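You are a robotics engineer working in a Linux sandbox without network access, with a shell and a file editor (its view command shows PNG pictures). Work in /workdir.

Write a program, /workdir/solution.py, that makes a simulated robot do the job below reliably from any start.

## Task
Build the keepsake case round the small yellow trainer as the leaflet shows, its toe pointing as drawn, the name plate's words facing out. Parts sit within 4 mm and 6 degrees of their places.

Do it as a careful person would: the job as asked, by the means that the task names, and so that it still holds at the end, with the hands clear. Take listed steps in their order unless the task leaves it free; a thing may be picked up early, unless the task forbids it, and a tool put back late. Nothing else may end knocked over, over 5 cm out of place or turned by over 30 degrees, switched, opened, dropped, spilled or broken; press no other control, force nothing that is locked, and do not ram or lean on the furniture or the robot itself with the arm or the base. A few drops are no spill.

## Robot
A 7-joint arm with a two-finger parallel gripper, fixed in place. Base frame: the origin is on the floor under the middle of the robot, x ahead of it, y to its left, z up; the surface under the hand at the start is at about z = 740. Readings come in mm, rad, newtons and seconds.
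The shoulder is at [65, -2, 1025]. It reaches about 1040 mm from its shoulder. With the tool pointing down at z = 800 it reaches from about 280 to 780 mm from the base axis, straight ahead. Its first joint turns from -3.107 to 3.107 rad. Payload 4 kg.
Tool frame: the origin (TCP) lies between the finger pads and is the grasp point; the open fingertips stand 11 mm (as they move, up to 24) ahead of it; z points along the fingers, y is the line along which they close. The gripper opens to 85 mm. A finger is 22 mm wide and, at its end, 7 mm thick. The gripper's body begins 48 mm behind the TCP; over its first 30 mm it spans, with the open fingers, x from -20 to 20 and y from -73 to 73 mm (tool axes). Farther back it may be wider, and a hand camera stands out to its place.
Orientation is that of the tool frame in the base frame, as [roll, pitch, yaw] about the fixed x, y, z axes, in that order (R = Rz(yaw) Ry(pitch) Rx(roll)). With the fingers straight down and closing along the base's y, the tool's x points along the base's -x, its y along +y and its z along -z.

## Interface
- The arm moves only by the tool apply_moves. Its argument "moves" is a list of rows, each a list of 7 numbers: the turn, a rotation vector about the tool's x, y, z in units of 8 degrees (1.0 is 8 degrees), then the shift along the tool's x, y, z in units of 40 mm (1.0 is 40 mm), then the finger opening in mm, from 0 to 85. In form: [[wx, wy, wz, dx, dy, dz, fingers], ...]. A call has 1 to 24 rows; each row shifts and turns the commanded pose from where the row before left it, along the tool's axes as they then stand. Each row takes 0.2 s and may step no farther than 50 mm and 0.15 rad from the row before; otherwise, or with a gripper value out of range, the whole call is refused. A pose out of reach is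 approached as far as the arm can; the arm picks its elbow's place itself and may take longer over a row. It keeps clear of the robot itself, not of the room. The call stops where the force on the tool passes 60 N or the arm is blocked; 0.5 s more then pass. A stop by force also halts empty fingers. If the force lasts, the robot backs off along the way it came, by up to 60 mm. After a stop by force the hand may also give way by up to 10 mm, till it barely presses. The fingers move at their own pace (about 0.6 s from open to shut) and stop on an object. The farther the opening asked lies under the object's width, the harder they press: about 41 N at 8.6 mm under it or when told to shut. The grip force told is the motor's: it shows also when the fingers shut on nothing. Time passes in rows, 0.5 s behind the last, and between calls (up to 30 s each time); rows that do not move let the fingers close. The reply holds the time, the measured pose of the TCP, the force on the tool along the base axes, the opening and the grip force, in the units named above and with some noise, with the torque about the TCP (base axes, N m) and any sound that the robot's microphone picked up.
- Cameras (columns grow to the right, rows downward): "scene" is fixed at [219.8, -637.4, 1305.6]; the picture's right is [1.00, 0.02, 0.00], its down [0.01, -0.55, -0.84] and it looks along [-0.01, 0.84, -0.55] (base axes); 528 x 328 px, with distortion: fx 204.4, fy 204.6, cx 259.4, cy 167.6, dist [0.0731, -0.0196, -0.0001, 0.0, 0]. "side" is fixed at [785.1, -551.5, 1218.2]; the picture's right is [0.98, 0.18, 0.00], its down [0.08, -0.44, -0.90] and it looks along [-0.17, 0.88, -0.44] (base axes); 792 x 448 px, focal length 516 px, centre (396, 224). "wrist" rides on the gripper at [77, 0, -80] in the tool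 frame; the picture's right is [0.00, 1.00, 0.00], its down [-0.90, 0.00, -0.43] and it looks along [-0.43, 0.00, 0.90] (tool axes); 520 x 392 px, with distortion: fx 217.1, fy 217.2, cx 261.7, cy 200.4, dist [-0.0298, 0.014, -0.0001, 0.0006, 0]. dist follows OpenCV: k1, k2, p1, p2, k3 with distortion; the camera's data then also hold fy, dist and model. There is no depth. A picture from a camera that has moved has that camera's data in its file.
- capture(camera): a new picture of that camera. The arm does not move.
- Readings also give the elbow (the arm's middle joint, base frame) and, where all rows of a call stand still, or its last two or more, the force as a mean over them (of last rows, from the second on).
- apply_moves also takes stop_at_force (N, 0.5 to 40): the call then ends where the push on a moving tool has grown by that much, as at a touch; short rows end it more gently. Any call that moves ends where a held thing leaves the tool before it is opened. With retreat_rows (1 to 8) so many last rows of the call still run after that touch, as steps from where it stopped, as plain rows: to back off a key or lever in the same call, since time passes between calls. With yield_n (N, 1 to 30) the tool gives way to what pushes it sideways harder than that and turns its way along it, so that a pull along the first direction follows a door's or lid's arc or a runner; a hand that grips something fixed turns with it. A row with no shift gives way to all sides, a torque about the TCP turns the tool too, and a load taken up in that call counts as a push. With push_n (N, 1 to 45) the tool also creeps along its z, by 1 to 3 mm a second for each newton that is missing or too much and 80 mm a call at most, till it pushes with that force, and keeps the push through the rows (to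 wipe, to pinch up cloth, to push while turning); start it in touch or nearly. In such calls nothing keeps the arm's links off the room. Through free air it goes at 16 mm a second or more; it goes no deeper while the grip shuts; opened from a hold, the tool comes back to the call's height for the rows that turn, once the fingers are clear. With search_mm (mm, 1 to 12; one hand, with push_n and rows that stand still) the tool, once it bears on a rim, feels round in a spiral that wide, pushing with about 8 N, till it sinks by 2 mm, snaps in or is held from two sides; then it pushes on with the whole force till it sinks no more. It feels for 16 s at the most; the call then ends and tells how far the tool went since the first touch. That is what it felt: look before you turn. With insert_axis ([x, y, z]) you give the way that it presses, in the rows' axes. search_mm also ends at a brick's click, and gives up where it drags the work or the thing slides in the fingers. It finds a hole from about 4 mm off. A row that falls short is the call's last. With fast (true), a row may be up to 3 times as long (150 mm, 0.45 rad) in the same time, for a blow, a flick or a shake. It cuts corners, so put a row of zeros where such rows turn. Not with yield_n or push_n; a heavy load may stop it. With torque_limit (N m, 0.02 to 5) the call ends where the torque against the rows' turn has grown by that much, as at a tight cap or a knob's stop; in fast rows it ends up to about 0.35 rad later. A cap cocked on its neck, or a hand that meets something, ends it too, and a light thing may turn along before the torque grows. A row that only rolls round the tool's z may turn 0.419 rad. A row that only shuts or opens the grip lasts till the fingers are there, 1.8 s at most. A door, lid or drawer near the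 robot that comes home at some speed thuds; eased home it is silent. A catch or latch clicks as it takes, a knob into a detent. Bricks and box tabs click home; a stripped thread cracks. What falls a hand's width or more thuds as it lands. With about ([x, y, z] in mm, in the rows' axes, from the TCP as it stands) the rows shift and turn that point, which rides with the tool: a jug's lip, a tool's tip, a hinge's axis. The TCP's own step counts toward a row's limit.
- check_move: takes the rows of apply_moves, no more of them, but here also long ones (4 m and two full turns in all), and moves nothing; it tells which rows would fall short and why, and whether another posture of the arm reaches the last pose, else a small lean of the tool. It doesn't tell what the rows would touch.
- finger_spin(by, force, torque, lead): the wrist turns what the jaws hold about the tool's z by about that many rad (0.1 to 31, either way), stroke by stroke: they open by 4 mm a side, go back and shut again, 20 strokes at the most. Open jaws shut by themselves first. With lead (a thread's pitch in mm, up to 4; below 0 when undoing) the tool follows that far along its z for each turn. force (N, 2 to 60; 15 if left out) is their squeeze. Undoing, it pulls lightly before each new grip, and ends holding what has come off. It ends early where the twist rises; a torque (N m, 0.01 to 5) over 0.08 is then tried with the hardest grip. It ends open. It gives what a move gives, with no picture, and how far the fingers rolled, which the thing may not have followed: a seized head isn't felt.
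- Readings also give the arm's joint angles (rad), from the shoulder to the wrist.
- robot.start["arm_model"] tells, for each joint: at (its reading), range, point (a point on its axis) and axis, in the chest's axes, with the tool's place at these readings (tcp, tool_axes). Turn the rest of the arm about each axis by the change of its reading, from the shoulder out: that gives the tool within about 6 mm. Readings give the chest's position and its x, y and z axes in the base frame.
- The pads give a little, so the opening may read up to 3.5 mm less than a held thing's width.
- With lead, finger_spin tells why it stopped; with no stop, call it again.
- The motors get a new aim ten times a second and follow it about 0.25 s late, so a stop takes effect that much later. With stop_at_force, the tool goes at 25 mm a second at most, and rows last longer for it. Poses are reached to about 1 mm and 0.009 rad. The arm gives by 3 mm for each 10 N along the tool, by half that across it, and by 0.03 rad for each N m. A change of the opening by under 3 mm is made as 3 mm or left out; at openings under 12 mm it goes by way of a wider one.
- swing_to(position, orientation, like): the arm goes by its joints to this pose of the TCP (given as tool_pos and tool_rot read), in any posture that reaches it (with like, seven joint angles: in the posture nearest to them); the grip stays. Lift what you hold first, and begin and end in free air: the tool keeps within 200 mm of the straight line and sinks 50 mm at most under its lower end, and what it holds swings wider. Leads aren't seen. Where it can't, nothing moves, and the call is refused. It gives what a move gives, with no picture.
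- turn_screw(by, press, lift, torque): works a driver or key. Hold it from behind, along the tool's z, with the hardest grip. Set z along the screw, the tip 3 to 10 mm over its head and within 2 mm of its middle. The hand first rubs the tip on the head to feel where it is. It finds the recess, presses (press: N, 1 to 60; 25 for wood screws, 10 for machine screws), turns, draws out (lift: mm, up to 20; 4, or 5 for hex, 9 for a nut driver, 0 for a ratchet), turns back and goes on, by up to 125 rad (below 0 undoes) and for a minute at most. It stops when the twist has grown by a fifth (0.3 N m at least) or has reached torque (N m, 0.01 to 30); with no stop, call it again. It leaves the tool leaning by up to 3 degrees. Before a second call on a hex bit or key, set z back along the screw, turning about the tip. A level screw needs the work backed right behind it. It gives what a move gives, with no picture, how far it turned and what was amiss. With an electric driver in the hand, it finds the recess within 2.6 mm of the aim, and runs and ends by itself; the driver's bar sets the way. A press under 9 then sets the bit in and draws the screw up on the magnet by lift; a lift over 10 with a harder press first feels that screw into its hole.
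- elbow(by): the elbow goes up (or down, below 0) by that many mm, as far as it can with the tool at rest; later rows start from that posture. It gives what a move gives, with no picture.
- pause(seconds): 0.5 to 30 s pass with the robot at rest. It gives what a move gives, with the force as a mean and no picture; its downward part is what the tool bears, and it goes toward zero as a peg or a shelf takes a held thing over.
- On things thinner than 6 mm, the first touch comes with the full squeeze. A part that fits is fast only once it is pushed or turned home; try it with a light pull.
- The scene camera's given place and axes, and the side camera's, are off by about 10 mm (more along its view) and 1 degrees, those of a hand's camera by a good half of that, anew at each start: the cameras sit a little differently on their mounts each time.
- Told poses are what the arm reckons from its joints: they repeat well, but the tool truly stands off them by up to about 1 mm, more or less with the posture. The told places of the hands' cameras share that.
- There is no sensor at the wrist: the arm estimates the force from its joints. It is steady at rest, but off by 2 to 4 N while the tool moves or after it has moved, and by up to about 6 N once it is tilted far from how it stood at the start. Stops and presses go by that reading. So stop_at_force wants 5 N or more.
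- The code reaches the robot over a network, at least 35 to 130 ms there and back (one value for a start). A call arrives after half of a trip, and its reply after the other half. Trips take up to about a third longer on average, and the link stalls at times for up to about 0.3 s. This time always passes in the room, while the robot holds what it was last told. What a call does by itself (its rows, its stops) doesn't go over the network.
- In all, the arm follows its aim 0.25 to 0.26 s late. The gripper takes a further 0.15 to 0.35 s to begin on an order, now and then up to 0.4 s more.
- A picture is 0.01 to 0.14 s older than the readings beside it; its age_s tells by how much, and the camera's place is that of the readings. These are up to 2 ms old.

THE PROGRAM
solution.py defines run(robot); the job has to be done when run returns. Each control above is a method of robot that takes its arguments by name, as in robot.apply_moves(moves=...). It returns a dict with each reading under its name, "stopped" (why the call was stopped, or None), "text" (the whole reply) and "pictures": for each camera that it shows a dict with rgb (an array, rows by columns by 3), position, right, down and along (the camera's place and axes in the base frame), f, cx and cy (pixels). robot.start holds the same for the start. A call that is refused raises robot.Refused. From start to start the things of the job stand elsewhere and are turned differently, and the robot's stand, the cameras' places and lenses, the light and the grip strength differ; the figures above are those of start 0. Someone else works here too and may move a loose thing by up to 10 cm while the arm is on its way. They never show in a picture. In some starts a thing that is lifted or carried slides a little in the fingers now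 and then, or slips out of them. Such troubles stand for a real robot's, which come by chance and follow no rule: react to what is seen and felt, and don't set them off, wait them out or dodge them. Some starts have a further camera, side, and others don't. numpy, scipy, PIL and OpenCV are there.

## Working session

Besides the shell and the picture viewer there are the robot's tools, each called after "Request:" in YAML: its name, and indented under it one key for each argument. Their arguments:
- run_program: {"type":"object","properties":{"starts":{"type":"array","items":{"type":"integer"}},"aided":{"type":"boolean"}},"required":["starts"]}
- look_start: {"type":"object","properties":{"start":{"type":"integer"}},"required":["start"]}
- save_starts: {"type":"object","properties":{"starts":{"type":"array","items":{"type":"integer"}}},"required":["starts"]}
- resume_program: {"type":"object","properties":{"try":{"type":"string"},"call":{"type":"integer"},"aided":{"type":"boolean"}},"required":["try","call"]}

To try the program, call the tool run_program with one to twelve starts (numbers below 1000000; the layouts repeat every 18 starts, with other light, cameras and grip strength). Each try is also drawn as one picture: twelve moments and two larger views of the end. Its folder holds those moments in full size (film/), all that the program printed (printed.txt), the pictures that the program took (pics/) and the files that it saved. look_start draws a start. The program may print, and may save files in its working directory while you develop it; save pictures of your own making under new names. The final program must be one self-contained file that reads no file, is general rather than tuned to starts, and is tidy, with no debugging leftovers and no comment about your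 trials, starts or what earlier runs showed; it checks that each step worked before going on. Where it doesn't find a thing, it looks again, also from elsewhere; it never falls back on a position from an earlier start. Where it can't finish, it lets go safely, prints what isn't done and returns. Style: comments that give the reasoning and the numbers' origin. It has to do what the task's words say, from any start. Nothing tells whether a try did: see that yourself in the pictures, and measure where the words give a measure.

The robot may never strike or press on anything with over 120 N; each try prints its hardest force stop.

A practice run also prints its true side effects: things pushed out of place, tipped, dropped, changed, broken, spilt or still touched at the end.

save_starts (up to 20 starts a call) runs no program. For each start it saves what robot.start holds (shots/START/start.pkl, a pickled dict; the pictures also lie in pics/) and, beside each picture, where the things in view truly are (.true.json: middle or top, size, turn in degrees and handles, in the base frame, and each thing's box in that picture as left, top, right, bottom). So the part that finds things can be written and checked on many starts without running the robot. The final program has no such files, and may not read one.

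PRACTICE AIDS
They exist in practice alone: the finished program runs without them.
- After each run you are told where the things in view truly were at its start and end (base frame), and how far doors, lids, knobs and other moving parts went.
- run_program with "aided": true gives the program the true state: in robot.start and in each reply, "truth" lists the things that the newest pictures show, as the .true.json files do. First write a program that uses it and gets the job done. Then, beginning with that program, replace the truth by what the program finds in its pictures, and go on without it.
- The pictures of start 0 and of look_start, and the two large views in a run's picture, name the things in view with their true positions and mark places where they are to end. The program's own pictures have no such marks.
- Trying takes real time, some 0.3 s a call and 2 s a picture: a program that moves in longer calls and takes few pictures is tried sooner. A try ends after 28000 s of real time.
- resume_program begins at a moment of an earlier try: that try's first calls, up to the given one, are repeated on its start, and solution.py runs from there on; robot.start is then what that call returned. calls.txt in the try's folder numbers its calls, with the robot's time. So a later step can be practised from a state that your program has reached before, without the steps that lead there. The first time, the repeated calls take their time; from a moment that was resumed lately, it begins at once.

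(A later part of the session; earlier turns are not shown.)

Request:
run_program:
  starts: [2,3,6,10,11,12]
  aided: true

```text
start 2: the program ran to its end; ended at 249 s after 123 calls; force stops 0; side effects: none; picture: runs/043_start2/film.png
truly, at the start (base frame, mm): oak case base middle [589.0, 336.0, 750.0], turned 56.0 degrees; case back wall middle [369.0, 552.0, 809.0], turned 41.0 degrees; grooved post middle [669.0, 122.0, 809.0], turned -46.0 degrees; grooved post middle [710.0, 78.0, 809.0], turned -46.0 degrees; small yellow trainer middle [784.0, 189.0, 785.0], turned 44.0 degrees; short pane middle [405.0, 402.0, 799.0], turned 41.0 degrees; short pane middle [512.0, 493.0, 799.0], turned 41.0 degrees; long pane middle [413.0, 501.0, 799.0], turned 41.0 degrees; name plate middle [651.0, 64.0, 764.0], turned -46.0 degrees; oak case lid middle [915.0, 26.0, 767.0], turned 82.0 degrees; pane rack middle [414.0, 499.0, 753.0], turned -49.0 degrees
truly, at the end (base frame, mm): oak case base middle [585.0, 333.0, 750.0], turned 67.0 degrees; case back wall middle [529.0, 357.0, 804.0], turned 67.0 degrees; grooved post middle [576.0, 214.0, 804.0], turned 67.0 degrees; grooved post middle [710.0, 78.0, 809.0], turned -46.0 degrees; small yellow trainer middle [784.0, 189.0, 785.0], turned 44.0 degrees; short pane middle [405.0, 402.0, 799.0], turned 41.0 degrees; short pane middle [512.0, 493.0, 799.0], turned 41.0 degrees; long pane middle [413.0, 501.0, 799.0], turned 41.0 degrees; name plate middle [651.0, 64.0, 764.0], turned -46.0 degrees; oak case lid middle [915.0, 26.0, 767.0], turned 82.0 degrees; case lid board middle [795.0, 97.0, 752.0], turned -46.0 degrees
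IN back wall
IN left post
Trouble with the right post: no grip on the right post will do for its place.
Trouble with the right post: no grip on the right post will do for its place.
Trouble with the right post: no grip on the right post will do for its place.
Trouble with the right post: no grip on the right post will do for its place.
Trouble with the right post: no grip on the right post will do for its place.
Trouble with the right post: no grip on the right post will do for its place.
Trouble with the right post: no grip on the right post will do for its place.
STUCK right post the right post could not be put in
cpu 43

start 3: the program ran to its end; ended at 563 s after 302 calls; force stops 0; side effects: none; picture: runs/043_start3/film.png
truly, at the start (base frame, mm): oak case base middle [609.0, 335.0, 750.0], turned -133.0 degrees; case back wall middle [354.0, 511.0, 809.0], turned 58.0 degrees; grooved post middle [687.0, 67.0, 809.0], turned -36.0 degrees; grooved post middle [736.0, 32.0, 809.0], turned -36.0 degrees; small yellow trainer middle [789.0, 154.0, 785.0], turned 54.0 degrees; short pane middle [435.0, 379.0, 799.0], turned 58.0 degrees; short pane middle [509.0, 498.0, 799.0], turned 58.0 degrees; long pane middle [412.0, 475.0, 799.0], turned 58.0 degrees; name plate middle [680.0, 7.0, 764.0], turned -36.0 degrees; oak case lid middle [915.0, 2.0, 767.0], turned -156.0 degrees; pane rack middle [414.0, 474.0, 753.0], turned -32.0 degrees
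truly, at the end (base frame, mm): oak case base middle [587.0, 322.0, 750.0], turned -115.0 degrees; case back wall middle [642.0, 296.0, 804.0], turned -115.0 degrees; grooved post middle [600.0, 441.0, 804.0], turned -114.0 degrees; grooved post middle [504.0, 237.0, 804.0], turned -25.0 degrees; small yellow trainer middle [789.0, 154.0, 785.0], turned 54.0 degrees; short pane middle [645.0, 420.0, 810.0], turned -26.0 degrees; short pane middle [550.0, 215.0, 810.0], turned -25.0 degrees; long pane middle [552.0, 340.0, 810.0], turned 65.0 degrees; name plate middle [680.0, 7.0, 764.0], turned -36.0 degrees; oak case lid middle [915.0, 2.0, 767.0], turned -156.0 degrees; pane rack middle [414.0, 475.0, 753.0], turned -32.0 degrees; leaflet middle [873.0, 459.0, 873.0], turned -50.0 degrees; case lid board middle [816.0, 67.0, 752.0], turned -36.0 degrees
IN back wall
IN left post
IN right post
PERTURB left pane 0 2.6 12.3
IN left pane
PERTURB right pane -4.2 0 13.7
IN right pane
PERTURB long pane 5.3 0 0.0
Trouble with the long pane: the long pane jams between its posts.
IN long pane
cpu 40

start 6: the program ran to its end; ended at 784 s after 312 calls; force stops 0; side effects: none; picture: runs/043_start6/film.png
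truly, at the start (base frame, mm): oak case base middle [563.0, 262.0, 750.0], turned 55.0 degrees; case back wall middle [317.0, 520.0, 809.0], turned 45.0 degrees; grooved post middle [632.0, 79.0, 809.0], turned -45.0 degrees; grooved post middle [674.0, 37.0, 809.0], turned -45.0 degrees; small yellow trainer middle [745.0, 149.0, 785.0], turned 45.0 degrees; short pane middle [367.0, 373.0, 799.0], turned 45.0 degrees; short pane middle [465.0, 473.0, 799.0], turned 45.0 degrees; long pane middle [366.0, 472.0, 799.0], turned 45.0 degrees; name plate middle [615.0, 20.0, 764.0], turned -45.0 degrees; oak case lid middle [837.0, -66.0, 765.0], turned 18.0 degrees
truly, at the end (base frame, mm): oak case base middle [563.0, 262.0, 750.0], turned 55.0 degrees; case back wall middle [513.0, 297.0, 804.0], turned 55.0 degrees; grooved post middle [530.0, 147.0, 804.0], turned 55.0 degrees; grooved post middle [661.0, 331.0, 804.0], turned 144.0 degrees; small yellow trainer middle [745.0, 149.0, 785.0], turned 45.0 degrees; short pane middle [489.0, 175.0, 810.0], turned -35.0 degrees; short pane middle [446.0, 448.0, 799.0], turned -134.0 degrees; long pane middle [366.0, 472.0, 799.0], turned 45.0 degrees; name plate middle [615.0, 20.0, 764.0], turned -45.0 degrees; oak case lid middle [837.0, -66.0, 765.0], turned 18.0 degrees; case lid board middle [759.0, 58.0, 752.0], turned -45.0 degrees
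IN back wall
IN left post
IN right post
PERTURB left pane -5.1 0 0.0
IN left pane
PERTURB right pane -5.5 0 0.0
slipped right pane
Trouble with the right pane: the right pane slipped out of the fingers.
STUCK right pane the right pane is not to be found
cpu 144

start 10: the program ran to its end; ended at 532 s after 258 calls; force stops 0; side effects: none; picture: runs/043_start10/film.png
truly, at the start (base frame, mm): oak case base middle [515.0, 301.0, 750.0], turned -152.0 degrees; case back wall middle [267.0, 556.0, 809.0], turned 46.0 degrees; grooved post middle [592.0, 132.0, 809.0], turned -42.0 degrees; grooved post middle [636.0, 92.0, 809.0], turned -42.0 degrees; small yellow trainer middle [702.0, 208.0, 785.0], turned 48.0 degrees; short pane middle [319.0, 410.0, 799.0], turned 46.0 degrees; short pane middle [416.0, 511.0, 799.0], turned 46.0 degrees; long pane middle [317.0, 509.0, 799.0], turned 46.0 degrees; name plate middle [578.0, 73.0, 764.0], turned -42.0 degrees; oak case lid middle [865.0, 72.0, 767.0], turned -14.0 degrees; pane rack middle [318.0, 508.0, 753.0], turned -44.0 degrees
truly, at the end (base frame, mm): oak case base middle [515.0, 301.0, 750.0], turned -158.0 degrees; case back wall middle [537.0, 245.0, 804.0], turned -158.0 degrees; grooved post middle [587.0, 136.0, 774.0], turned 105.0 degrees; grooved post middle [637.0, 92.0, 809.0], turned -42.0 degrees; small yellow trainer middle [702.0, 208.0, 785.0], turned 48.0 degrees; short pane middle [319.0, 410.0, 799.0], turned 46.0 degrees; short pane middle [416.0, 511.0, 799.0], turned 46.0 degrees; long pane middle [317.0, 509.0, 799.0], turned 46.0 degrees; name plate middle [578.0, 73.0, 764.0], turned -42.0 degrees; oak case lid middle [865.0, 72.0, 767.0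], turned -14.0 degrees; case lid board middle [720.0, 117.0, 752.0], turned -42.0 degrees; leaflet middle [742.0, 497.0, 873.0], turned -48.0 degrees
IN back wall
Trouble with the left post: the left post does not go in.
SLID left post
Trouble with the left post: the left post does not go in.
Trouble with the left post: the left post finds nothing to rest on.
Trouble with the left post: the left post finds nothing to rest on.
Trouble with the left post: the left post finds nothing to rest on.
Trouble with the left post: the left post finds nothing to rest on.
Trouble with the left post: the left post finds nothing to rest on.
STUCK left post the left post could not be put in
While clearing up: the left post finds nothing to rest on.
cpu 39

start 11: the program ran to its end; ended at 460 s after 217 calls; force stops 0; side effects: none; picture: runs/043_start11/film.png
truly, at the start (base frame, mm): oak case base middle [336.0, 259.0, 750.0], turned 46.0 degrees; case back wall middle [162.0, 521.0, 809.0], turned 43.0 degrees; grooved post middle [485.0, 66.0, 809.0], turned -43.0 degrees; grooved post middle [529.0, 25.0, 809.0], turned -43.0 degrees; small yellow trainer middle [596.0, 140.0, 785.0], turned 47.0 degrees; short pane middle [206.0, 373.0, 799.0], turned 43.0 degrees; short pane middle [308.0, 468.0, 799.0], turned 43.0 degrees; long pane middle [209.0, 472.0, 799.0], turned 43.0 degrees; name plate middle [471.0, 7.0, 764.0], turned -43.0 degrees; oak case lid middle [740.0, -17.0, 767.0], turned 147.0 degrees; pane rack middle [210.0, 470.0, 753.0], turned -47.0 degrees
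truly, at the end (base frame, mm): oak case base middle [335.0, 260.0, 750.0], turned 46.0 degrees; case back wall middle [292.0, 302.0, 804.0], turned 46.0 degrees; grooved post middle [285.0, 151.0, 804.0], turned 45.0 degrees; grooved post middle [442.0, 314.0, 804.0], turned 136.0 degrees; small yellow trainer middle [596.0, 140.0, 785.0], turned 47.0 degrees; short pane middle [249.0, 187.0, 810.0], turned -44.0 degrees; short pane middle [406.0, 349.0, 810.0], turned -43.0 degrees; long pane middle [364.0, 233.0, 810.0], turned 46.0 degrees; name plate middle [471.0, 7.0, 764.0], turned -43.0 degrees; oak case lid middle [740.0, -17.0, 767.0], turned 147.0 degrees; pane rack middle [210.0, 470.0, 753.0], turned -47.0 degrees; leaflet middle [602.0, 508.0, 873.0], turned -49.0 degrees; case lid board middle [613.0, 50.0, 752.0], turned -43.0 degrees
IN back wall
IN left post
IN right post
PERTURB left pane 5.6 0 0.0
IN left pane
PERTURB right pane 5.1 0 19.2
IN right pane
PERTURB long pane -4.2 0 19.7
IN long pane
cpu 34

start 12: the program ran to its end; ended at 535 s after 257 calls; force stops 0; side effects: none; picture: runs/043_start12/film.png
truly, at the start (base frame, mm): oak case base middle [500.0, 302.0, 750.0], turned 48.0 degrees; case back wall middle [246.0, 567.0, 809.0], turned 45.0 degrees; grooved post middle [594.0, 128.0, 809.0], turned -50.0 degrees; grooved post middle [633.0, 82.0, 809.0], turned -50.0 degrees; small yellow trainer middle [714.0, 187.0, 785.0], turned 40.0 degrees; short pane middle [294.0, 420.0, 799.0], turned 45.0 degrees; short pane middle [393.0, 519.0, 799.0], turned 45.0 degrees; long pane middle [294.0, 519.0, 799.0], turned 45.0 degrees; name plate middle [573.0, 71.0, 764.0], turned -50.0 degrees;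 oak case lid middle [795.0, -21.0, 767.0], turned -46.0 degrees; pane rack middle [295.0, 518.0, 753.0], turned -45.0 degrees
truly, at the end (base frame, mm): oak case base middle [500.0, 302.0, 750.0], turned 48.0 degrees; case back wall middle [455.0, 342.0, 804.0], turned 48.0 degrees; grooved post middle [455.0, 191.0, 804.0], turned 48.0 degrees; grooved post middle [605.0, 359.0, 804.0], turned 139.0 degrees; small yellow trainer middle [727.0, 142.0, 785.0], turned 41.0 degrees; short pane middle [418.0, 223.0, 810.0], turned -42.0 degrees; short pane middle [567.0, 393.0, 810.0], turned -42.0 degrees; long pane middle [530.0, 275.0, 810.0], turned 48.0 degrees; name plate middle [573.0, 71.0, 764.0], turned -50.0 degrees; oak case lid middle [795.0, -21.0, 767.0], turned -46.0 degrees; pane rack middle [295.0, 518.0, 753.0], turned -45.0 degrees; leaflet middle [692.0, 570.0, 873.0], turned -43.0 degrees; case lid board middle [719.0, 95.0, 752.0], turned -50.0 degrees
IN back wall
IN left post
IN right post
PERTURB left pane -4.6 0 0.0
IN left pane
PERTURB right pane -4.6 0 20.9
IN right pane
PERTURB long pane 3.8 0 0.0
Trouble with the long pane: the long pane is caught at one end.
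IN long pane
cpu 36
```

```bash
cd /workdir; f(){ cut -c1-230 | sed 's/the force on the tool changed.*got//'; }; echo ==2; grep -nE "handy|slid|plan|located|Trouble|hover|felt|gripped" runs/043_start2/log.txt | f | head -40; echo ==10; sed -n '/IN back wall/,$p' runs/043_start10/log.txt | grep -v "\[apply" | f | head -90
```

```text
==2
20:  81.0 v8 located: back wall {sup 0.92/0.83 n310 d [-0.   0.   0.1  0.   0.   0. ] ±[0.1 0.  0.1 0.  0.  0. ] TRUE-EST[-0.7 -0.3 -1.4 yaw 0.5 tilt 0]}
21:  81.0 v8 plan: back wall 0.9 25 1 [  0.     0.   -12.03 180.     0.     0.  ]
23:  98.4 v10 gripped: back wall 4.1 {sup 0.74/0.74 n88 d [-0.3  0.   1.2  0.1  0.   0. ] ±[0.2 0.1 1.7 0.1 0.2 0.1] TRUE-EST[-0.6 -0.6 0.8 yaw -0.3 tilt 0]} believed TRUE-EST[-0.8 -0.5 -0.4 yaw -0.4 tilt 0]
24: 100.5 v10 plan: back wall 0.9 1 1 [  0.     0.   -12.03 180.     0.     0.  ]
25: 112.5 v11 hover: back wall believed TRUE-EST[-1.0 0.9 -0.9 yaw 0.5 tilt 0]
27: 119.7 v11 felt: back wall [0 0] 0.5 [-0.9 -0.7  7.7]
32: 130.8 v12 handy: [-5.54  2.3   0.    0.    0.   12.  ]
39: 134.5 v13 located: back wall {sup 0.83/0.77 n407 d [ 0.  -0.   0.1  0.   0.  -0. ] ±[0.1 0.  0.1 0.  0.  0. ] TRUE-EST[0.1 0.6 -0.4 yaw 0.3 tilt 0]}
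40: 134.5 v13 plan: back wall 1.0 29 1 [  0.     0.   -12.03 180.     0.     0.  ]
45: 163.8 v15 slid: [-6.08  1.81  0.    0.    0.   10.84]
48: 171.7 v16 located: left post {sup 0.89/0.89 n96 d [-0.  -0.   0.   0.   0.  -0.1] ±[0.1 0.1 0.3 0.  0.  0.6] TRUE-EST[-0.2 0.5 -0.5 yaw 0.8 tilt 0]}
49: 171.7 v16 plan: left post 1.1 20 1 [  0.     0.    -9.58 180.     0.     0.  ]
51: 187.1 v18 gripped: left post 18.0 {sup 0.90/0.90 n110 d [-0.7  0.1  0.1  0.2  0.1 -0. ] ±[0.6 0.1 0.7 0.1 0.3 0.3] TRUE-EST[-0.2 -0.3 0.4 yaw 0.4 tilt 0]} believed TRUE-EST[-0.9 -0.2 0.3 yaw 0.4 tilt 0]
52: 189.2 v18 plan: left post 0.9 1 1 [  0.     0.    -9.58 180.     0.     0.  ]
53: 204.5 v19 hover: left post believed TRUE-EST[0.2 0.7 -0.6 yaw 0.5 tilt 0]
55: 211.7 v19 felt: left post [0 0] 0.5 [ 0.3 -1.1  6.6]
62: 230.2 v21 located: right post {sup 0.93/0.83 n98 d [-0.   0.  -0.   0.   0.  -0.1] ±[0.1 0.1 0.3 0.  0.  0.6] TRUE-EST[-0.3 -0.5 -0.5 yaw 0.6 tilt 0]}
63: 230.2 v21 plan: right post inf 16 1 None
64:Trouble with the right post: no grip on the right post will do for its place.
67: 233.3 v22 located: right post {sup 0.84/0.84 n97 d [-0.  -0.   0.1  0.   0.  -0.1] ±[0.1 0.1 0.3 0.  0.  0.6] TRUE-EST[-0.5 -0.1 -0.6 yaw 1.1 tilt 0]}
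68: 233.3 v22 plan: right post inf 16 1 None
69:Trouble with the right post: no grip on the right post will do for its place.
72: 236.6 v23 located: right post {sup 0.88/0.75 n95 d [-0.  -0.  -0.   0.   0.  -0.2] ±[0.1 0.1 0.3 0.  0.  0.6] TRUE-EST[-0.2 -0.4 -0.5 yaw 1.2 tilt 0]}
73: 236.6 v23 plan: right post inf 16 1 None
74:Trouble with the right post: no grip on the right post will do for its place.
77: 239.6 v24 located: right post {sup 0.80/0.67 n100 d [0.  0.  0.1 0.  0.  0.2] ±[0.1 0.1 0.3 0.  0.  0.6] TRUE-EST[-0.2 -0.0 -0.7 yaw 0.4 tilt 0]}
78: 239.6 v24 plan: right post inf 16 1 None
79:Trouble with the right post: no grip on the right post will do for its place.
82: 242.8 v25 located: right post {sup 0.85/0.80 n92 d [ 0.  -0.  -0.   0.   0.   0.1] ±[0.1 0.1 0.3 0.  0.  0.6] TRUE-EST[-0.3 -0.3 -0.5 yaw 0.2 tilt 0]}
83: 242.8 v25 plan: right post inf 16 1 None
84:Trouble with the right post: no grip on the right post will do for its place.
87: 246.1 v26 located: right post {sup 0.76/0.60 n97 d [-0.   0.  -0.   0.   0.  -0.2] ±[0.1 0.1 0.3 0.  0.  0.6] TRUE-EST[-0.3 0.0 -0.5 yaw 1.0 tilt 0]}
88: 246.1 v26 plan: right post inf 16 1 None
89:Trouble with the right post: no grip on the right post will do for its place.
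92: 249.1 v27 located: right post {sup 0.84/0.75 n95 d [-0.   0.  -0.   0.   0.  -0.3] ±[0.1 0.1 0.3 0.  0.  0.6] TRUE-EST[-0.3 -0.4 -0.5 yaw 1.0 tilt 0]}
93: 249.1 v27 plan: right post inf 16 1 None
94:Trouble with the right post: no grip on the right post will do for its place.
==10
IN back wall
 135.7 v12 handy: [ 0.  0.  0.  0.  0. -8.]
 148.3 v13 confirm: base {sup 0.93/0.91 n189 d [-0.1 -0.2  0.1  0.   0.  -0.1] ±[0.1 0.1 0.2 0.  0.  0.1] TRUE-EST[0.1 0.1 -0.6 yaw 0.1 tilt 0]}
 148.3 v13 twins: back wall [0.9, 0.73]
 148.3 v13 twins: back wall [0.75, 0.57]
 148.3 v13 twins: back wall [0.7, 0.74]
 148.3 v13 twins: back wall [0.48, 0.51]
 148.3 v13 twins: back wall [0.44, 0.47]
 148.3 v13 located: back wall {sup 0.90/0.68 n308 d [-0.   0.   0.1  0.   0.   0. ] ±[0.1 0.  0.1 0.  0.  0. ] TRUE-EST[-0.8 -0.1 -0.5 yaw 0.1 tilt 0]}
 148.3 v13 plan: back wall 0.8 20 1 [ -0.    -0.   -12.03   0.   180.     0.  ]
 158.6 v14 before the grip: back wall {sup 0.91/0.82 n625 d [-0.1  0.1  0.   0.   0.  -0. ] ±[0.1 0.  0.1 0.  0.  0. ] TRUE-EST[-0.8 -0.2 -0.5 yaw 0.1 tilt 0]} {sup 0.92/0.92 n344 d [-0.1  0.1 -0.1  0.   0.  -0. ] ±[0.1 0.  0.2 0.
   TRUTH NEW case back wall [537.0, 245.0, 805.0] -158.0 0 was [544.0, 248.0, 805.0] -152.0
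 176.8 v15 confirm: base {sup 0.98/0.96 n231 d [ 1.1  0.1 -0.1  0.   0.   1.2] ±[0.1 0.1 0.1 0.  0.  0. ] TRUE-EST[-0.7 0.3 -0.4 yaw 0.2 tilt 0]}
 176.8 v15 slid: [ 1.87 -0.34  0.    0.    0.   -6.03]
 182.3 v16 confirm: board {sup 1.00/1.00 n50 d [-0.2  0.1 -0.1  0.   0.   0. ] ±[0.2 0.2 0.2 0.  0.  0.1] TRUE-EST[0.1 -0.0 -0.4 yaw 0.1 tilt 0]}
 182.3 v16 twins: left post [0.88]
 182.3 v16 located: left post {sup 0.88/0.88 n100 d [-0.  0.  0.  0.  0.  0.] ±[0.1 0.1 0.3 0.  0.  0.5] TRUE-EST[0.3 0.4 -0.6 yaw 0.0 tilt 0]}
 182.3 v16 plan: left post 1.3 25 1 [ -0.    -0.    -9.58   0.   180.     0.  ]
 191.4 v17 before the grip: left post {sup 0.86/0.78 n238 d [0.  0.4 0.7 0.  0.  0.6] ±[0.1 0.1 0.2 0.  0.  0.4] TRUE-EST[0.3 0.0 -1.3 yaw -0.5 tilt 0]} {sup 0.84/0.64 n164 d [0.  0.4 0.2 0.  0.  2.8] ±[0.2 0.1 0.3 0.  0.  0.4] TR
 197.5 v18 gripped: left post 17.8 {sup 0.96/0.96 n92 d [ 0.6  0.1 -0.4 -0.5 -0.1 -0.2] ±[0.5 0.1 0.6 0.1 0.2 0.3] TRUE-EST[0.8 -0.0 -0.7 yaw -0.8 tilt 0]} believed TRUE-EST[0.3 0.4 -0.3 yaw -0.6 tilt 0]
 199.7 v18 plan: left post 0.8 1 1 [ -0.    -0.    -9.58   0.   180.     0.  ]
 216.7 v19 hover: left post believed TRUE-EST[-0.3 -0.1 -15.5 yaw -0.1 tilt 2]
 216.7 v19 confirm: base {sup 0.99/0.98 n93 d [-0.6  0.2 -0.   0.   0.  -0.1] ±[0.1 0.1 0.3 0.  0.  0.1] TRUE-EST[-0.0 0.2 -0.5 yaw 0.3 tilt 0]}
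 221.1 v19 felt: left post [0 0] 27.9 [ 0.8  0.1 -0.9]
 228.6 v19 felt: left post [ 0 -6] 28.0 [-0.7  1.1  1.3]
 235.4 v19 felt: left post [0 0] 12.5 [-0.8 -0.1  0.1]
 242.4 v19 felt: left post [0.  1.5] 12.7 [-1.3 -0.3  0.2]
 249.6 v19 felt: left post [-0.  -1.5] 12.7 [-1.2  0.   0.4]
 256.7 v19 felt: left post [1.3  0.75] 11.9 [-0.6  0.1  0.1]
 263.9 v19 felt: left post [-1.3  -0.75] 12.0 [-0.6  0.1  1.2]
 271.1 v19 felt: left post [-1.3   0.75] 11.8 [-1.2 -0.7  0.7]
 278.1 v19 felt: left post [ 1.3  -0.75] 11.3 [-0.2 -0.1  0.3]
Trouble with the left post: the left post does not go in.
 278.1 v19 plan: left post 0.8 1 1 [ -0.    -0.    -9.58   0.   180.     0.  ]
 288.8 v20 hover: left post believed TRUE-EST[6.7 0.0 1.4 yaw 0.4 tilt 11]
 288.8 v20 confirm: base {sup 0.95/0.93 n104 d [0.1 0.2 0.  0.  0.  0. ] ±[0.1 0.1 0.3 0.  0.  0.1] TRUE-EST[-0.1 -0.0 -0.5 yaw 0.3 tilt 0]}
 290.0 v21 in hand: left post [ 4.74 -0.   -1.89  0.   -3.99 -0.  ] {sup 0.75/0.75 n118 d [ 5.3  0.1 -2.3 -0.2 -4.1 -0.2] ±[0.5 0.1 0.7 0.1 0.2 0.3] TRUE-EST[8.3 -0.2 -1.6 yaw 0.2 tilt 11]} believed TRUE-EST[6.7 0.0 1.5 yaw 0.4 ti
 290.0 v21 SLID: left post [ 4.74 -0.   -1.89  0.   -3.99 -0.  ]
 296.3 v21 felt: left post [0 0] 14.2 [-0.1 -0.8  0.4]
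 304.0 v21 felt: left post [ 0 -6] 14.1 [-0.3  0.4  0. ]
 310.7 v21 felt: left post [0 0] 11.9 [ 1.3 -0.1 17. ]
 316.4 v21 felt: left post [0.  1.5] 11.6 [-2.  -0.7  0.6]
 323.6 v21 felt: left post [-0.  -1.5] 10.6 [-1.4  0.3  0.2]
 330.9 v21 felt: left post [1.3  0.75] 10.0 [ 0.4 -0.7  0.6]
 338.6 v21 felt: left post [-1.3  -0.75] 9.7 [-0.5 -0.5 -0.1]
 345.8 v21 felt: left post [-1.3   0.75] 8.9 [ 0.7 -1.4  9.6]
 353.7 v21 felt: left post [ 1.3  -0.75] 8.3 [-1.2  0.8 -0.2]
Trouble with the left post: the left post does not go in.
 353.7 v21 plan: left post 1.7 1 1 [ -0.    -0.    -9.58   0.   180.     0.  ]
 353.7 v21 rest: left post [591.76 132.2  867.75   0.     0.   -41.46] [0. 0. 1.] 4 tilt 0.9 0.0
 364.7 v22 confirm: board {sup 1.00/1.00 n73 d [-0.5  0.1 -0.3  0.   0.   0. ] ±[0.2 0.2 0.2 0.  0.  0.1] TRUE-EST[0.7 -0.1 -0.2 yaw 0.0 tilt 0]}
 383.6 v22 felt: left post [0 0] -3.0 [-0.3 -1.2  0.1]
Trouble with the left post: the left post finds nothing to rest on.
 383.6 v22 plan: left post 1.7 1 1 [ -0.    -0.    -9.58   0.   180.     0.  ]
 383.6 v22 rest: left post [591.76 132.2  867.75   0.     0.   -41.46] [0. 0. 1.] 4 tilt 0.3 0.0
 393.4 v23 confirm: board {sup 1.00/1.00 n73 d [-0.  -0.3 -0.3  0.   0.  -0. ] ±[0.2 0.2 0.2 0.  0.  0.1] TRUE-EST[0.7 0.1 -0.2 yaw 0.1 tilt 0]}
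 412.4 v23 felt: left post [0 0] -2.4 [-1.  -0.9 -0.3]
Trouble with the left post: the left post finds nothing to rest on.
 412.4 v23 plan: left post 1.7 1 1 [ -0.    -0.    -9.58   0.   180.     0.  ]
 412.4 v23 rest: left post [591.76 132.2  867.75   0.     0.   -41.46] [0. 0. 1.] 4 tilt 0.1 0.0
 422.2 v24 confirm: board {sup 1.00/1.00 n73 d [ 0.1 -0.4 -0.3  0.   0.  -0.1] ±[0.2 0.2 0.2 0.  0.  0.1] TRUE-EST[0.6 0.5 -0.2 yaw 0.2 tilt 0]}
 441.1 v24 felt: left post [0 0] -2.4 [ 0.6 -0.7  0.6]
Trouble with the left post: the left post finds nothing to rest on.
 441.1 v24 plan: left post 1.7 1 1 [ -0.    -0.    -9.58   0.   180.     0.  ]
 441.1 v24 rest: left post [591.76 132.2  867.75   0.     0.   -41.46] [0. 0. 1.] 4 tilt 0.1 0.0
 451.2 v25 confirm: board {sup 1.00/1.00 n72 d [-0.3  0.3 -0.3  0.   0.   0.1] ±[0.2 0.2 0.2 0.  0.  0.1] TRUE-EST[0.9 0.3 -0.2 yaw 0.1 tilt 0]}
 469.9 v25 felt: left post [0 0] -2.6 [-0.2  1.2  0. ]
Trouble with the left post: the left post finds nothing to rest on.
 469.9 v25 plan: left post 1.7 1 1 [ -0.    -0.    -9.58   0.   180.     0.  ]
 469.9 v25 rest: left post [591.76 132.2  867.75   0.     0.   -41.46] [0. 0. 1.] 4 tilt 0.2 0.0
 479.9 v26 confirm: board {sup 1.00/1.00 n72 d [ 0.6 -0.3 -0.3  0.   0.  -0.1] ±[0.2 0.2 0.2 0.  0.  0.1] TRUE-EST[0.3 0.6 -0.2 yaw 0.2 tilt 0]}
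 498.6 v26 felt: left post [0 0] -2.6 [ 0.2 -1.1  0.2]
Trouble with the left post: the left post finds nothing to rest on.
STUCK left post the left post could not be put in
 498.6 v26 plan: left post 1.7 1 1 [ -0.    -0.    -9.58   0.   180.     0.  ]
 498.6 v26 rest: left post [591.76 132.2  867.75   0.     0.   -41.46] [0. 0. 1.] 4 tilt 0.2 0.0
 508.5 v27 confirm: board {sup 1.00/1.00 n73 d [-0.5  0.2 -0.3  0.   0.   0.2] ±[0.2 0.2 0.2 0.  0.  0.1] TRUE-EST[0.8 0.3 -0.2 yaw 0.0 tilt 0]}
 527.2 v27 felt: left post [0 0] -2.7 [-0.4 -0.2  0.4]
While clearing up: the left post finds nothing to rest on.
cpu 39
```

```bash
cd /workdir; f(){ cut -c1-250 | sed 's/the force on the tool changed.*got//'; }; echo ==6; sed -n '/IN left pane/,$p' runs/043_start6/log.txt | f | head -70
```

```text
==6
IN left pane
 331.0 v28 confirm: rack {sup 1.00/1.00 n58 d [-0.5 -0.3 -0.1  0.   0.   0.1] ±[0.1 0.2 0.2 0.  0.  0.1] TRUE-EST[0.4 -0.0 -0.4 yaw -0.5 tilt 0]}
 331.0 v28 twins: right pane [0.66]
 331.0 v28 located: right pane {sup 0.66/0.66 n110 d [ 0.1 -0.1 -0.1 -0.   0.   0. ] ±[0.2 0.2 0.3 0.1 0.  0.1] TRUE-EST[-0.1 -0.3 0.1 yaw -0.6 tilt 2]}
 331.0 v28 plan: right pane 2.1 17 2 [ -2.25   0.   -12.21 179.32   0.    15.69]
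 341.0 v29 before the grip: right pane {sup 0.63/0.63 n224 d [-0.3 -0.3 -0.3 -0.1  0.  -0. ] ±[0.2 0.1 0.2 0.1 0.  0.1] TRUE-EST[0.2 -0.1 0.4 yaw -0.6 tilt 2]} {sup 0.77/0.69 n114 d [-0.1 -0.5  0.1 -0.2  0.  -0.2] ±[0.2 0.2 0.3 0.1 0.  0.1] TRUE-EST[
 347.4 v30 gripped: right pane 2.9 {sup 0.76/0.72 n82 d [-0.3 -0.1  0.7  0.3  0.1  0.5] ±[0.6 0.1 1.8 0.1 0.3 0.1] TRUE-EST[0.3 0.0 1.1 yaw 0.7 tilt 0]} believed TRUE-EST[0.1 0.3 0.4 yaw 0.3 tilt 0]
PERTURB right pane -5.5 0 0.0
 349.5 v30 plan: right pane 2.0 1 2 [ -2.25   0.   -12.21 179.32   0.    15.69]
   [swing_to] 354.6 stopped=the held thing left the tool; the commanded pose is now the measured one sound=None F=[0.0, -2.6, 1.1] gap=0.0
 354.6 v30 slipped: right pane [ 511.76  444.33 1002.3    -0.2     1.37   23.68] [466.35 471.46 848.63   0.     0.    45.56]
Trouble with the right pane: the right pane slipped out of the fingers.
   TRUTH NEW short pane [541.0, 510.0, 750.0] -50.0 100 was [489.0, 175.0, 810.0] -35.0
 362.9 v31 confirm: rack {sup 1.00/1.00 n70 d [ 0.1 -0.  -0.1  0.   0.  -0. ] ±[0.1 0.2 0.2 0.  0.  0.1] TRUE-EST[0.3 0.0 -0.4 yaw -0.4 tilt 0]}
 362.9 v31 twins: right pane [0.32]
 362.9 v31 twins: right pane [0.4]
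 362.9 v31 twins: right pane [0.41]
 362.9 v31 twins: right pane [0.43]
 362.9 v31 twins: right pane [0.35]
 362.9 v31 located: right pane {sup 0.43/0.43 n108 d [ 0.1  0.1 -0.   0.1  0.  -0. ] ±[0.3 0.4 0.3 0.2 0.  0.2] TRUE-EST[98.2 -26.4 -47.6 yaw 84.6 tilt 100]}
 394.9 v35 review: base {sup 0.94/0.93 n527 d [-0.3 -0.3 -0.5  0.   0.   0.1] ±[0.1 0.1 0.2 0.  0.  0.1] TRUE-EST[0.3 -0.3 -0.0 yaw 0.1 tilt 0]}
 394.9 v35 review: board {sup 0.99/0.99 n136 d [-0.2  0.1 -0.1  0.   0.   0.1] ±[0.2 0.2 0.2 0.  0.  0.1]}
 394.9 v35 review: rack {sup 1.00/1.00 n318 d [-0.2  0.  -0.1  0.   0.   0.1] ±[0.1 0.1 0.2 0.  0.  0.1] TRUE-EST[0.5 0.0 -0.4 yaw -0.5 tilt 0]}
 394.9 v35 review: trainer {sup 0.89/0.89 n366 d [-0.6  0.1 -0.1  0.   0.   0.1] ±[0.1 0.2 0.2 0.  0.  0.2] TRUE-EST[-0.5 -0.2 -0.2 yaw -0.4 tilt 0]}
 394.9 v35 review: lid {sup 0.00/0.00 n0 d [0. 0. 0. 0. 0. 0.] ±[2. 2. 2. 2. 2. 1.] TRUE-EST[-1.1 -0.5 0.1 yaw 0.2 tilt 4]}
 433.8 v39 sought: right pane {sup 0.77/0.77 n1266 d [ 0.  -0.  -0.   0.4  0.   0.2] ±[0.1 0.1 0.1 0.2 0.1 0.3] TRUE-EST[-0.1 1.4 -0.3 yaw -0.1 tilt 100]} 1.94 [ 0.01 -0.99  0.14]
 433.8 v39 plan: right pane 18.4 18 26 [-34.     0.    -8.02 180.    -0.    -0.  ]
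 433.8 v39 rest: right pane [465.62 471.49 849.     0.     0.    45.51] [0. 0. 1.] 8 tilt 47.2 11.1
   TRUTH NEW leaflet [721.0, 537.0, 873.0] -51.0 0 was [715.0, 533.0, 873.0] -49.0
 475.4 v40 gripped: right pane 2.9 {sup 0.88/0.88 n81 d [ 2.6  0.3 -0.3  0.1  3.1 -0. ] ±[0.1 0.1 1.5 0.1 0.3 0.1] TRUE-EST[-3.1 0.2 -5.9 yaw -2.3 tilt 133]} believed TRUE-EST[1.3 -0.0 -4.0 yaw -0.0 tilt 133]
 489.4 v41 confirm: rack {sup 1.00/1.00 n58 d [ 0.1  0.2 -0.   0.   0.  -0. ] ±[0.1 0.2 0.2 0.  0.  0.1] TRUE-EST[0.5 -0.1 -0.4 yaw -0.5 tilt 0]}
   [apply_moves] 504.8 stopped=stopped in row 6:  sound=None F=[1.6, 0.5, 1.5] gap=2.9
 504.8 v41 felt: right pane [0 0] 30.5 [1.6 0.5 1.5]
   [apply_moves] 510.6 stopped=stopped in row 7:  sound=None F=[-0.8, -2.5, 1.7] gap=2.9
 510.6 v41 felt: right pane [ 0 -6] 48.6 [-0.8 -2.5  1.7]
 518.0 v41 felt: right pane [0 0] -0.3 [-1.  -3.4  5.7]
   TRUTH NEW short pane [446.0, 448.0, 799.0] -134.0 176 was [447.0, 398.0, 932.0] -44.0
 529.5 v42 confirm: rack {sup 1.00/1.00 n59 d [ 0.3 -0.5 -0.1  0.   0.  -0.1] ±[0.1 0.2 0.2 0.  0.  0.1] TRUE-EST[0.1 0.3 -0.4 yaw -0.4 tilt 0]}
 529.5 v42 twins: right pane [0.32]
 529.5 v42 twins: right pane [0.3]
 529.5 v42 twins: right pane [0.34]
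 529.5 v42 twins: right pane [0.39]
 529.5 v42 twins: right pane [0.32]
 529.5 v42 located: right pane {sup 0.39/0.39 n109 d [-0.   0.1  0.   0.1  0.   0. ] ±[0.3 0.3 0.3 0.2 0.  0.2] TRUE-EST[-13.3 0.5 0.0 yaw 0.5 tilt 176]}
 545.1 v44 twins: rack [1.0]
 545.1 v44 found again: rack {sup 1.00/1.00 n183 d [ 0.  -0.  -0.1  0.   0.   0. ] ±[0.1 0.1 0.2 0.  0.  0.1] TRUE-EST[0.1 0.1 -0.2 yaw -0.5 tilt 0]}
 550.0 v45 confirm: rack {sup 1.00/1.00 n58 d [-0.1 -0.4  0.1  0.   0.   0. ] ±[0.1 0.2 0.2 0.  0.  0.1] TRUE-EST[0.2 0.5 -0.3 yaw -0.5 tilt 0]}
 550.0 v45 twins: right pane [0.32]
 550.0 v45 twins: right pane [0.34]
 550.0 v45 twins: right pane [0.31]
 550.0 v45 twins: right pane [0.35]
 550.0 v45 twins: right pane [0.39]
 550.0 v45 located: right pane {sup 0.39/0.39 n111 d [-0.1 -0.2  0.  -0.1  0.   0.1] ±[0.3 0.3 0.3 0.2 0.  0.2] TRUE-EST[-47.8 1.1 -0.0 yaw 0.3 tilt 176]}
 565.6 v47 twins: rack [1.0]
 565.6 v47 found again: rack {sup 1.00/1.00 n184 d [ 0.  -0.  -0.1  0.   0.   0. ] ±[0.1 0.1 0.2 0.  0.  0.1] TRUE-EST[0.1 -0.1 -0.3 yaw -0.5 tilt 0]}
 570.4 v48 confirm: rack {sup 1.00/1.00 n59 d [ 0.3 -0.3  0.1  0.   0.   0.1] ±[0.1 0.2 0.2 0.  0.  0.1] TRUE-EST[-0.2 0.2 -0.3 yaw -0.5 tilt 0]}
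 570.4 v48 twins: right pane [0.32]
 570.4 v48 twins: right pane [0.35]
 570.4 v48 twins: right pane [0.32]
 570.4 v48 twins: right pane [0.35]
 570.4 v48 twins: right pane [0.31]
 570.4 v48 located: right pane {sup 0.35/0.35 n109 d [-0.2  0.   0.   0.   0.  -0. ] ±[0.4 0.3 0.3 0.2 0.  0.2] TRUE-EST[-16.0 0.6 0.0 yaw 0.5 tilt 176]}
 585.9 v50 twins: rack [1.0]
 585.9 v50 found again: rack {sup 1.00/1.00 n183 d [-0.  -0.  -0.1  0.   0.   0. ] ±[0.1 0.1 0.2 0.  0.  0.1] TRUE-EST[0.2 0.0 -0.2 yaw -0.5 tilt 0]}
 618.7 v54 review: base {sup 0.93/0.92 n482 d [ 0.  -0.1  0.3  0.   0.  -0. ] ±[0.1 0.1 0.1 0.  0.  0.1] TRUE-EST[0.3 -0.1 -0.3 yaw 0.2 tilt 0]}
 618.7 v54 review: board {sup 0.99/0.98 n91 d [ 0.7 -0.   0.2  0.   0.   0.1] ±[0.3 0.2 0.3 0.  0.  0.1]}
 618.7 v54 review: rack {sup 0.99/0.99 n347 d [ 0.  -0.1  0.1  0.   0.  -0. ] ±[0.1 0.1 0.1 0.  0.  0.1] TRUE-EST[0.2 0.1 -0.2 yaw -0.5 tilt 0]}
 618.7 v54 review: trainer {sup 0.87/0.86 n215 d [ 0.1 -0.2  0.6  0.   0.   0.1] ±[0.2 0.3 0.3 0.  0.  0.2] TRUE-EST[-0.6 -0.1 -0.8 yaw -0.5 tilt 0]}
 618.7 v54 review: lid {sup 0.00/0.00 n0 d [0. 0. 0. 0. 0. 0.] ±[2. 2. 2. 2. 2. 1.] TRUE-EST[-1.1 -0.5 0.1 yaw 0.2 tilt 4]}
 653.2 v57 sought: right pane {sup 0.36/0.36 n869 d [ 0.3 -1.3  0.1  0.6  0.4 -1.2] ±[0.2 0.2 0.1 0.3 0.2 0.2] TRUE-EST[285.1 -52.0 -28.5 yaw -33.8 tilt 0]} -0.00 [ 0.06 -1.    0.04]
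```

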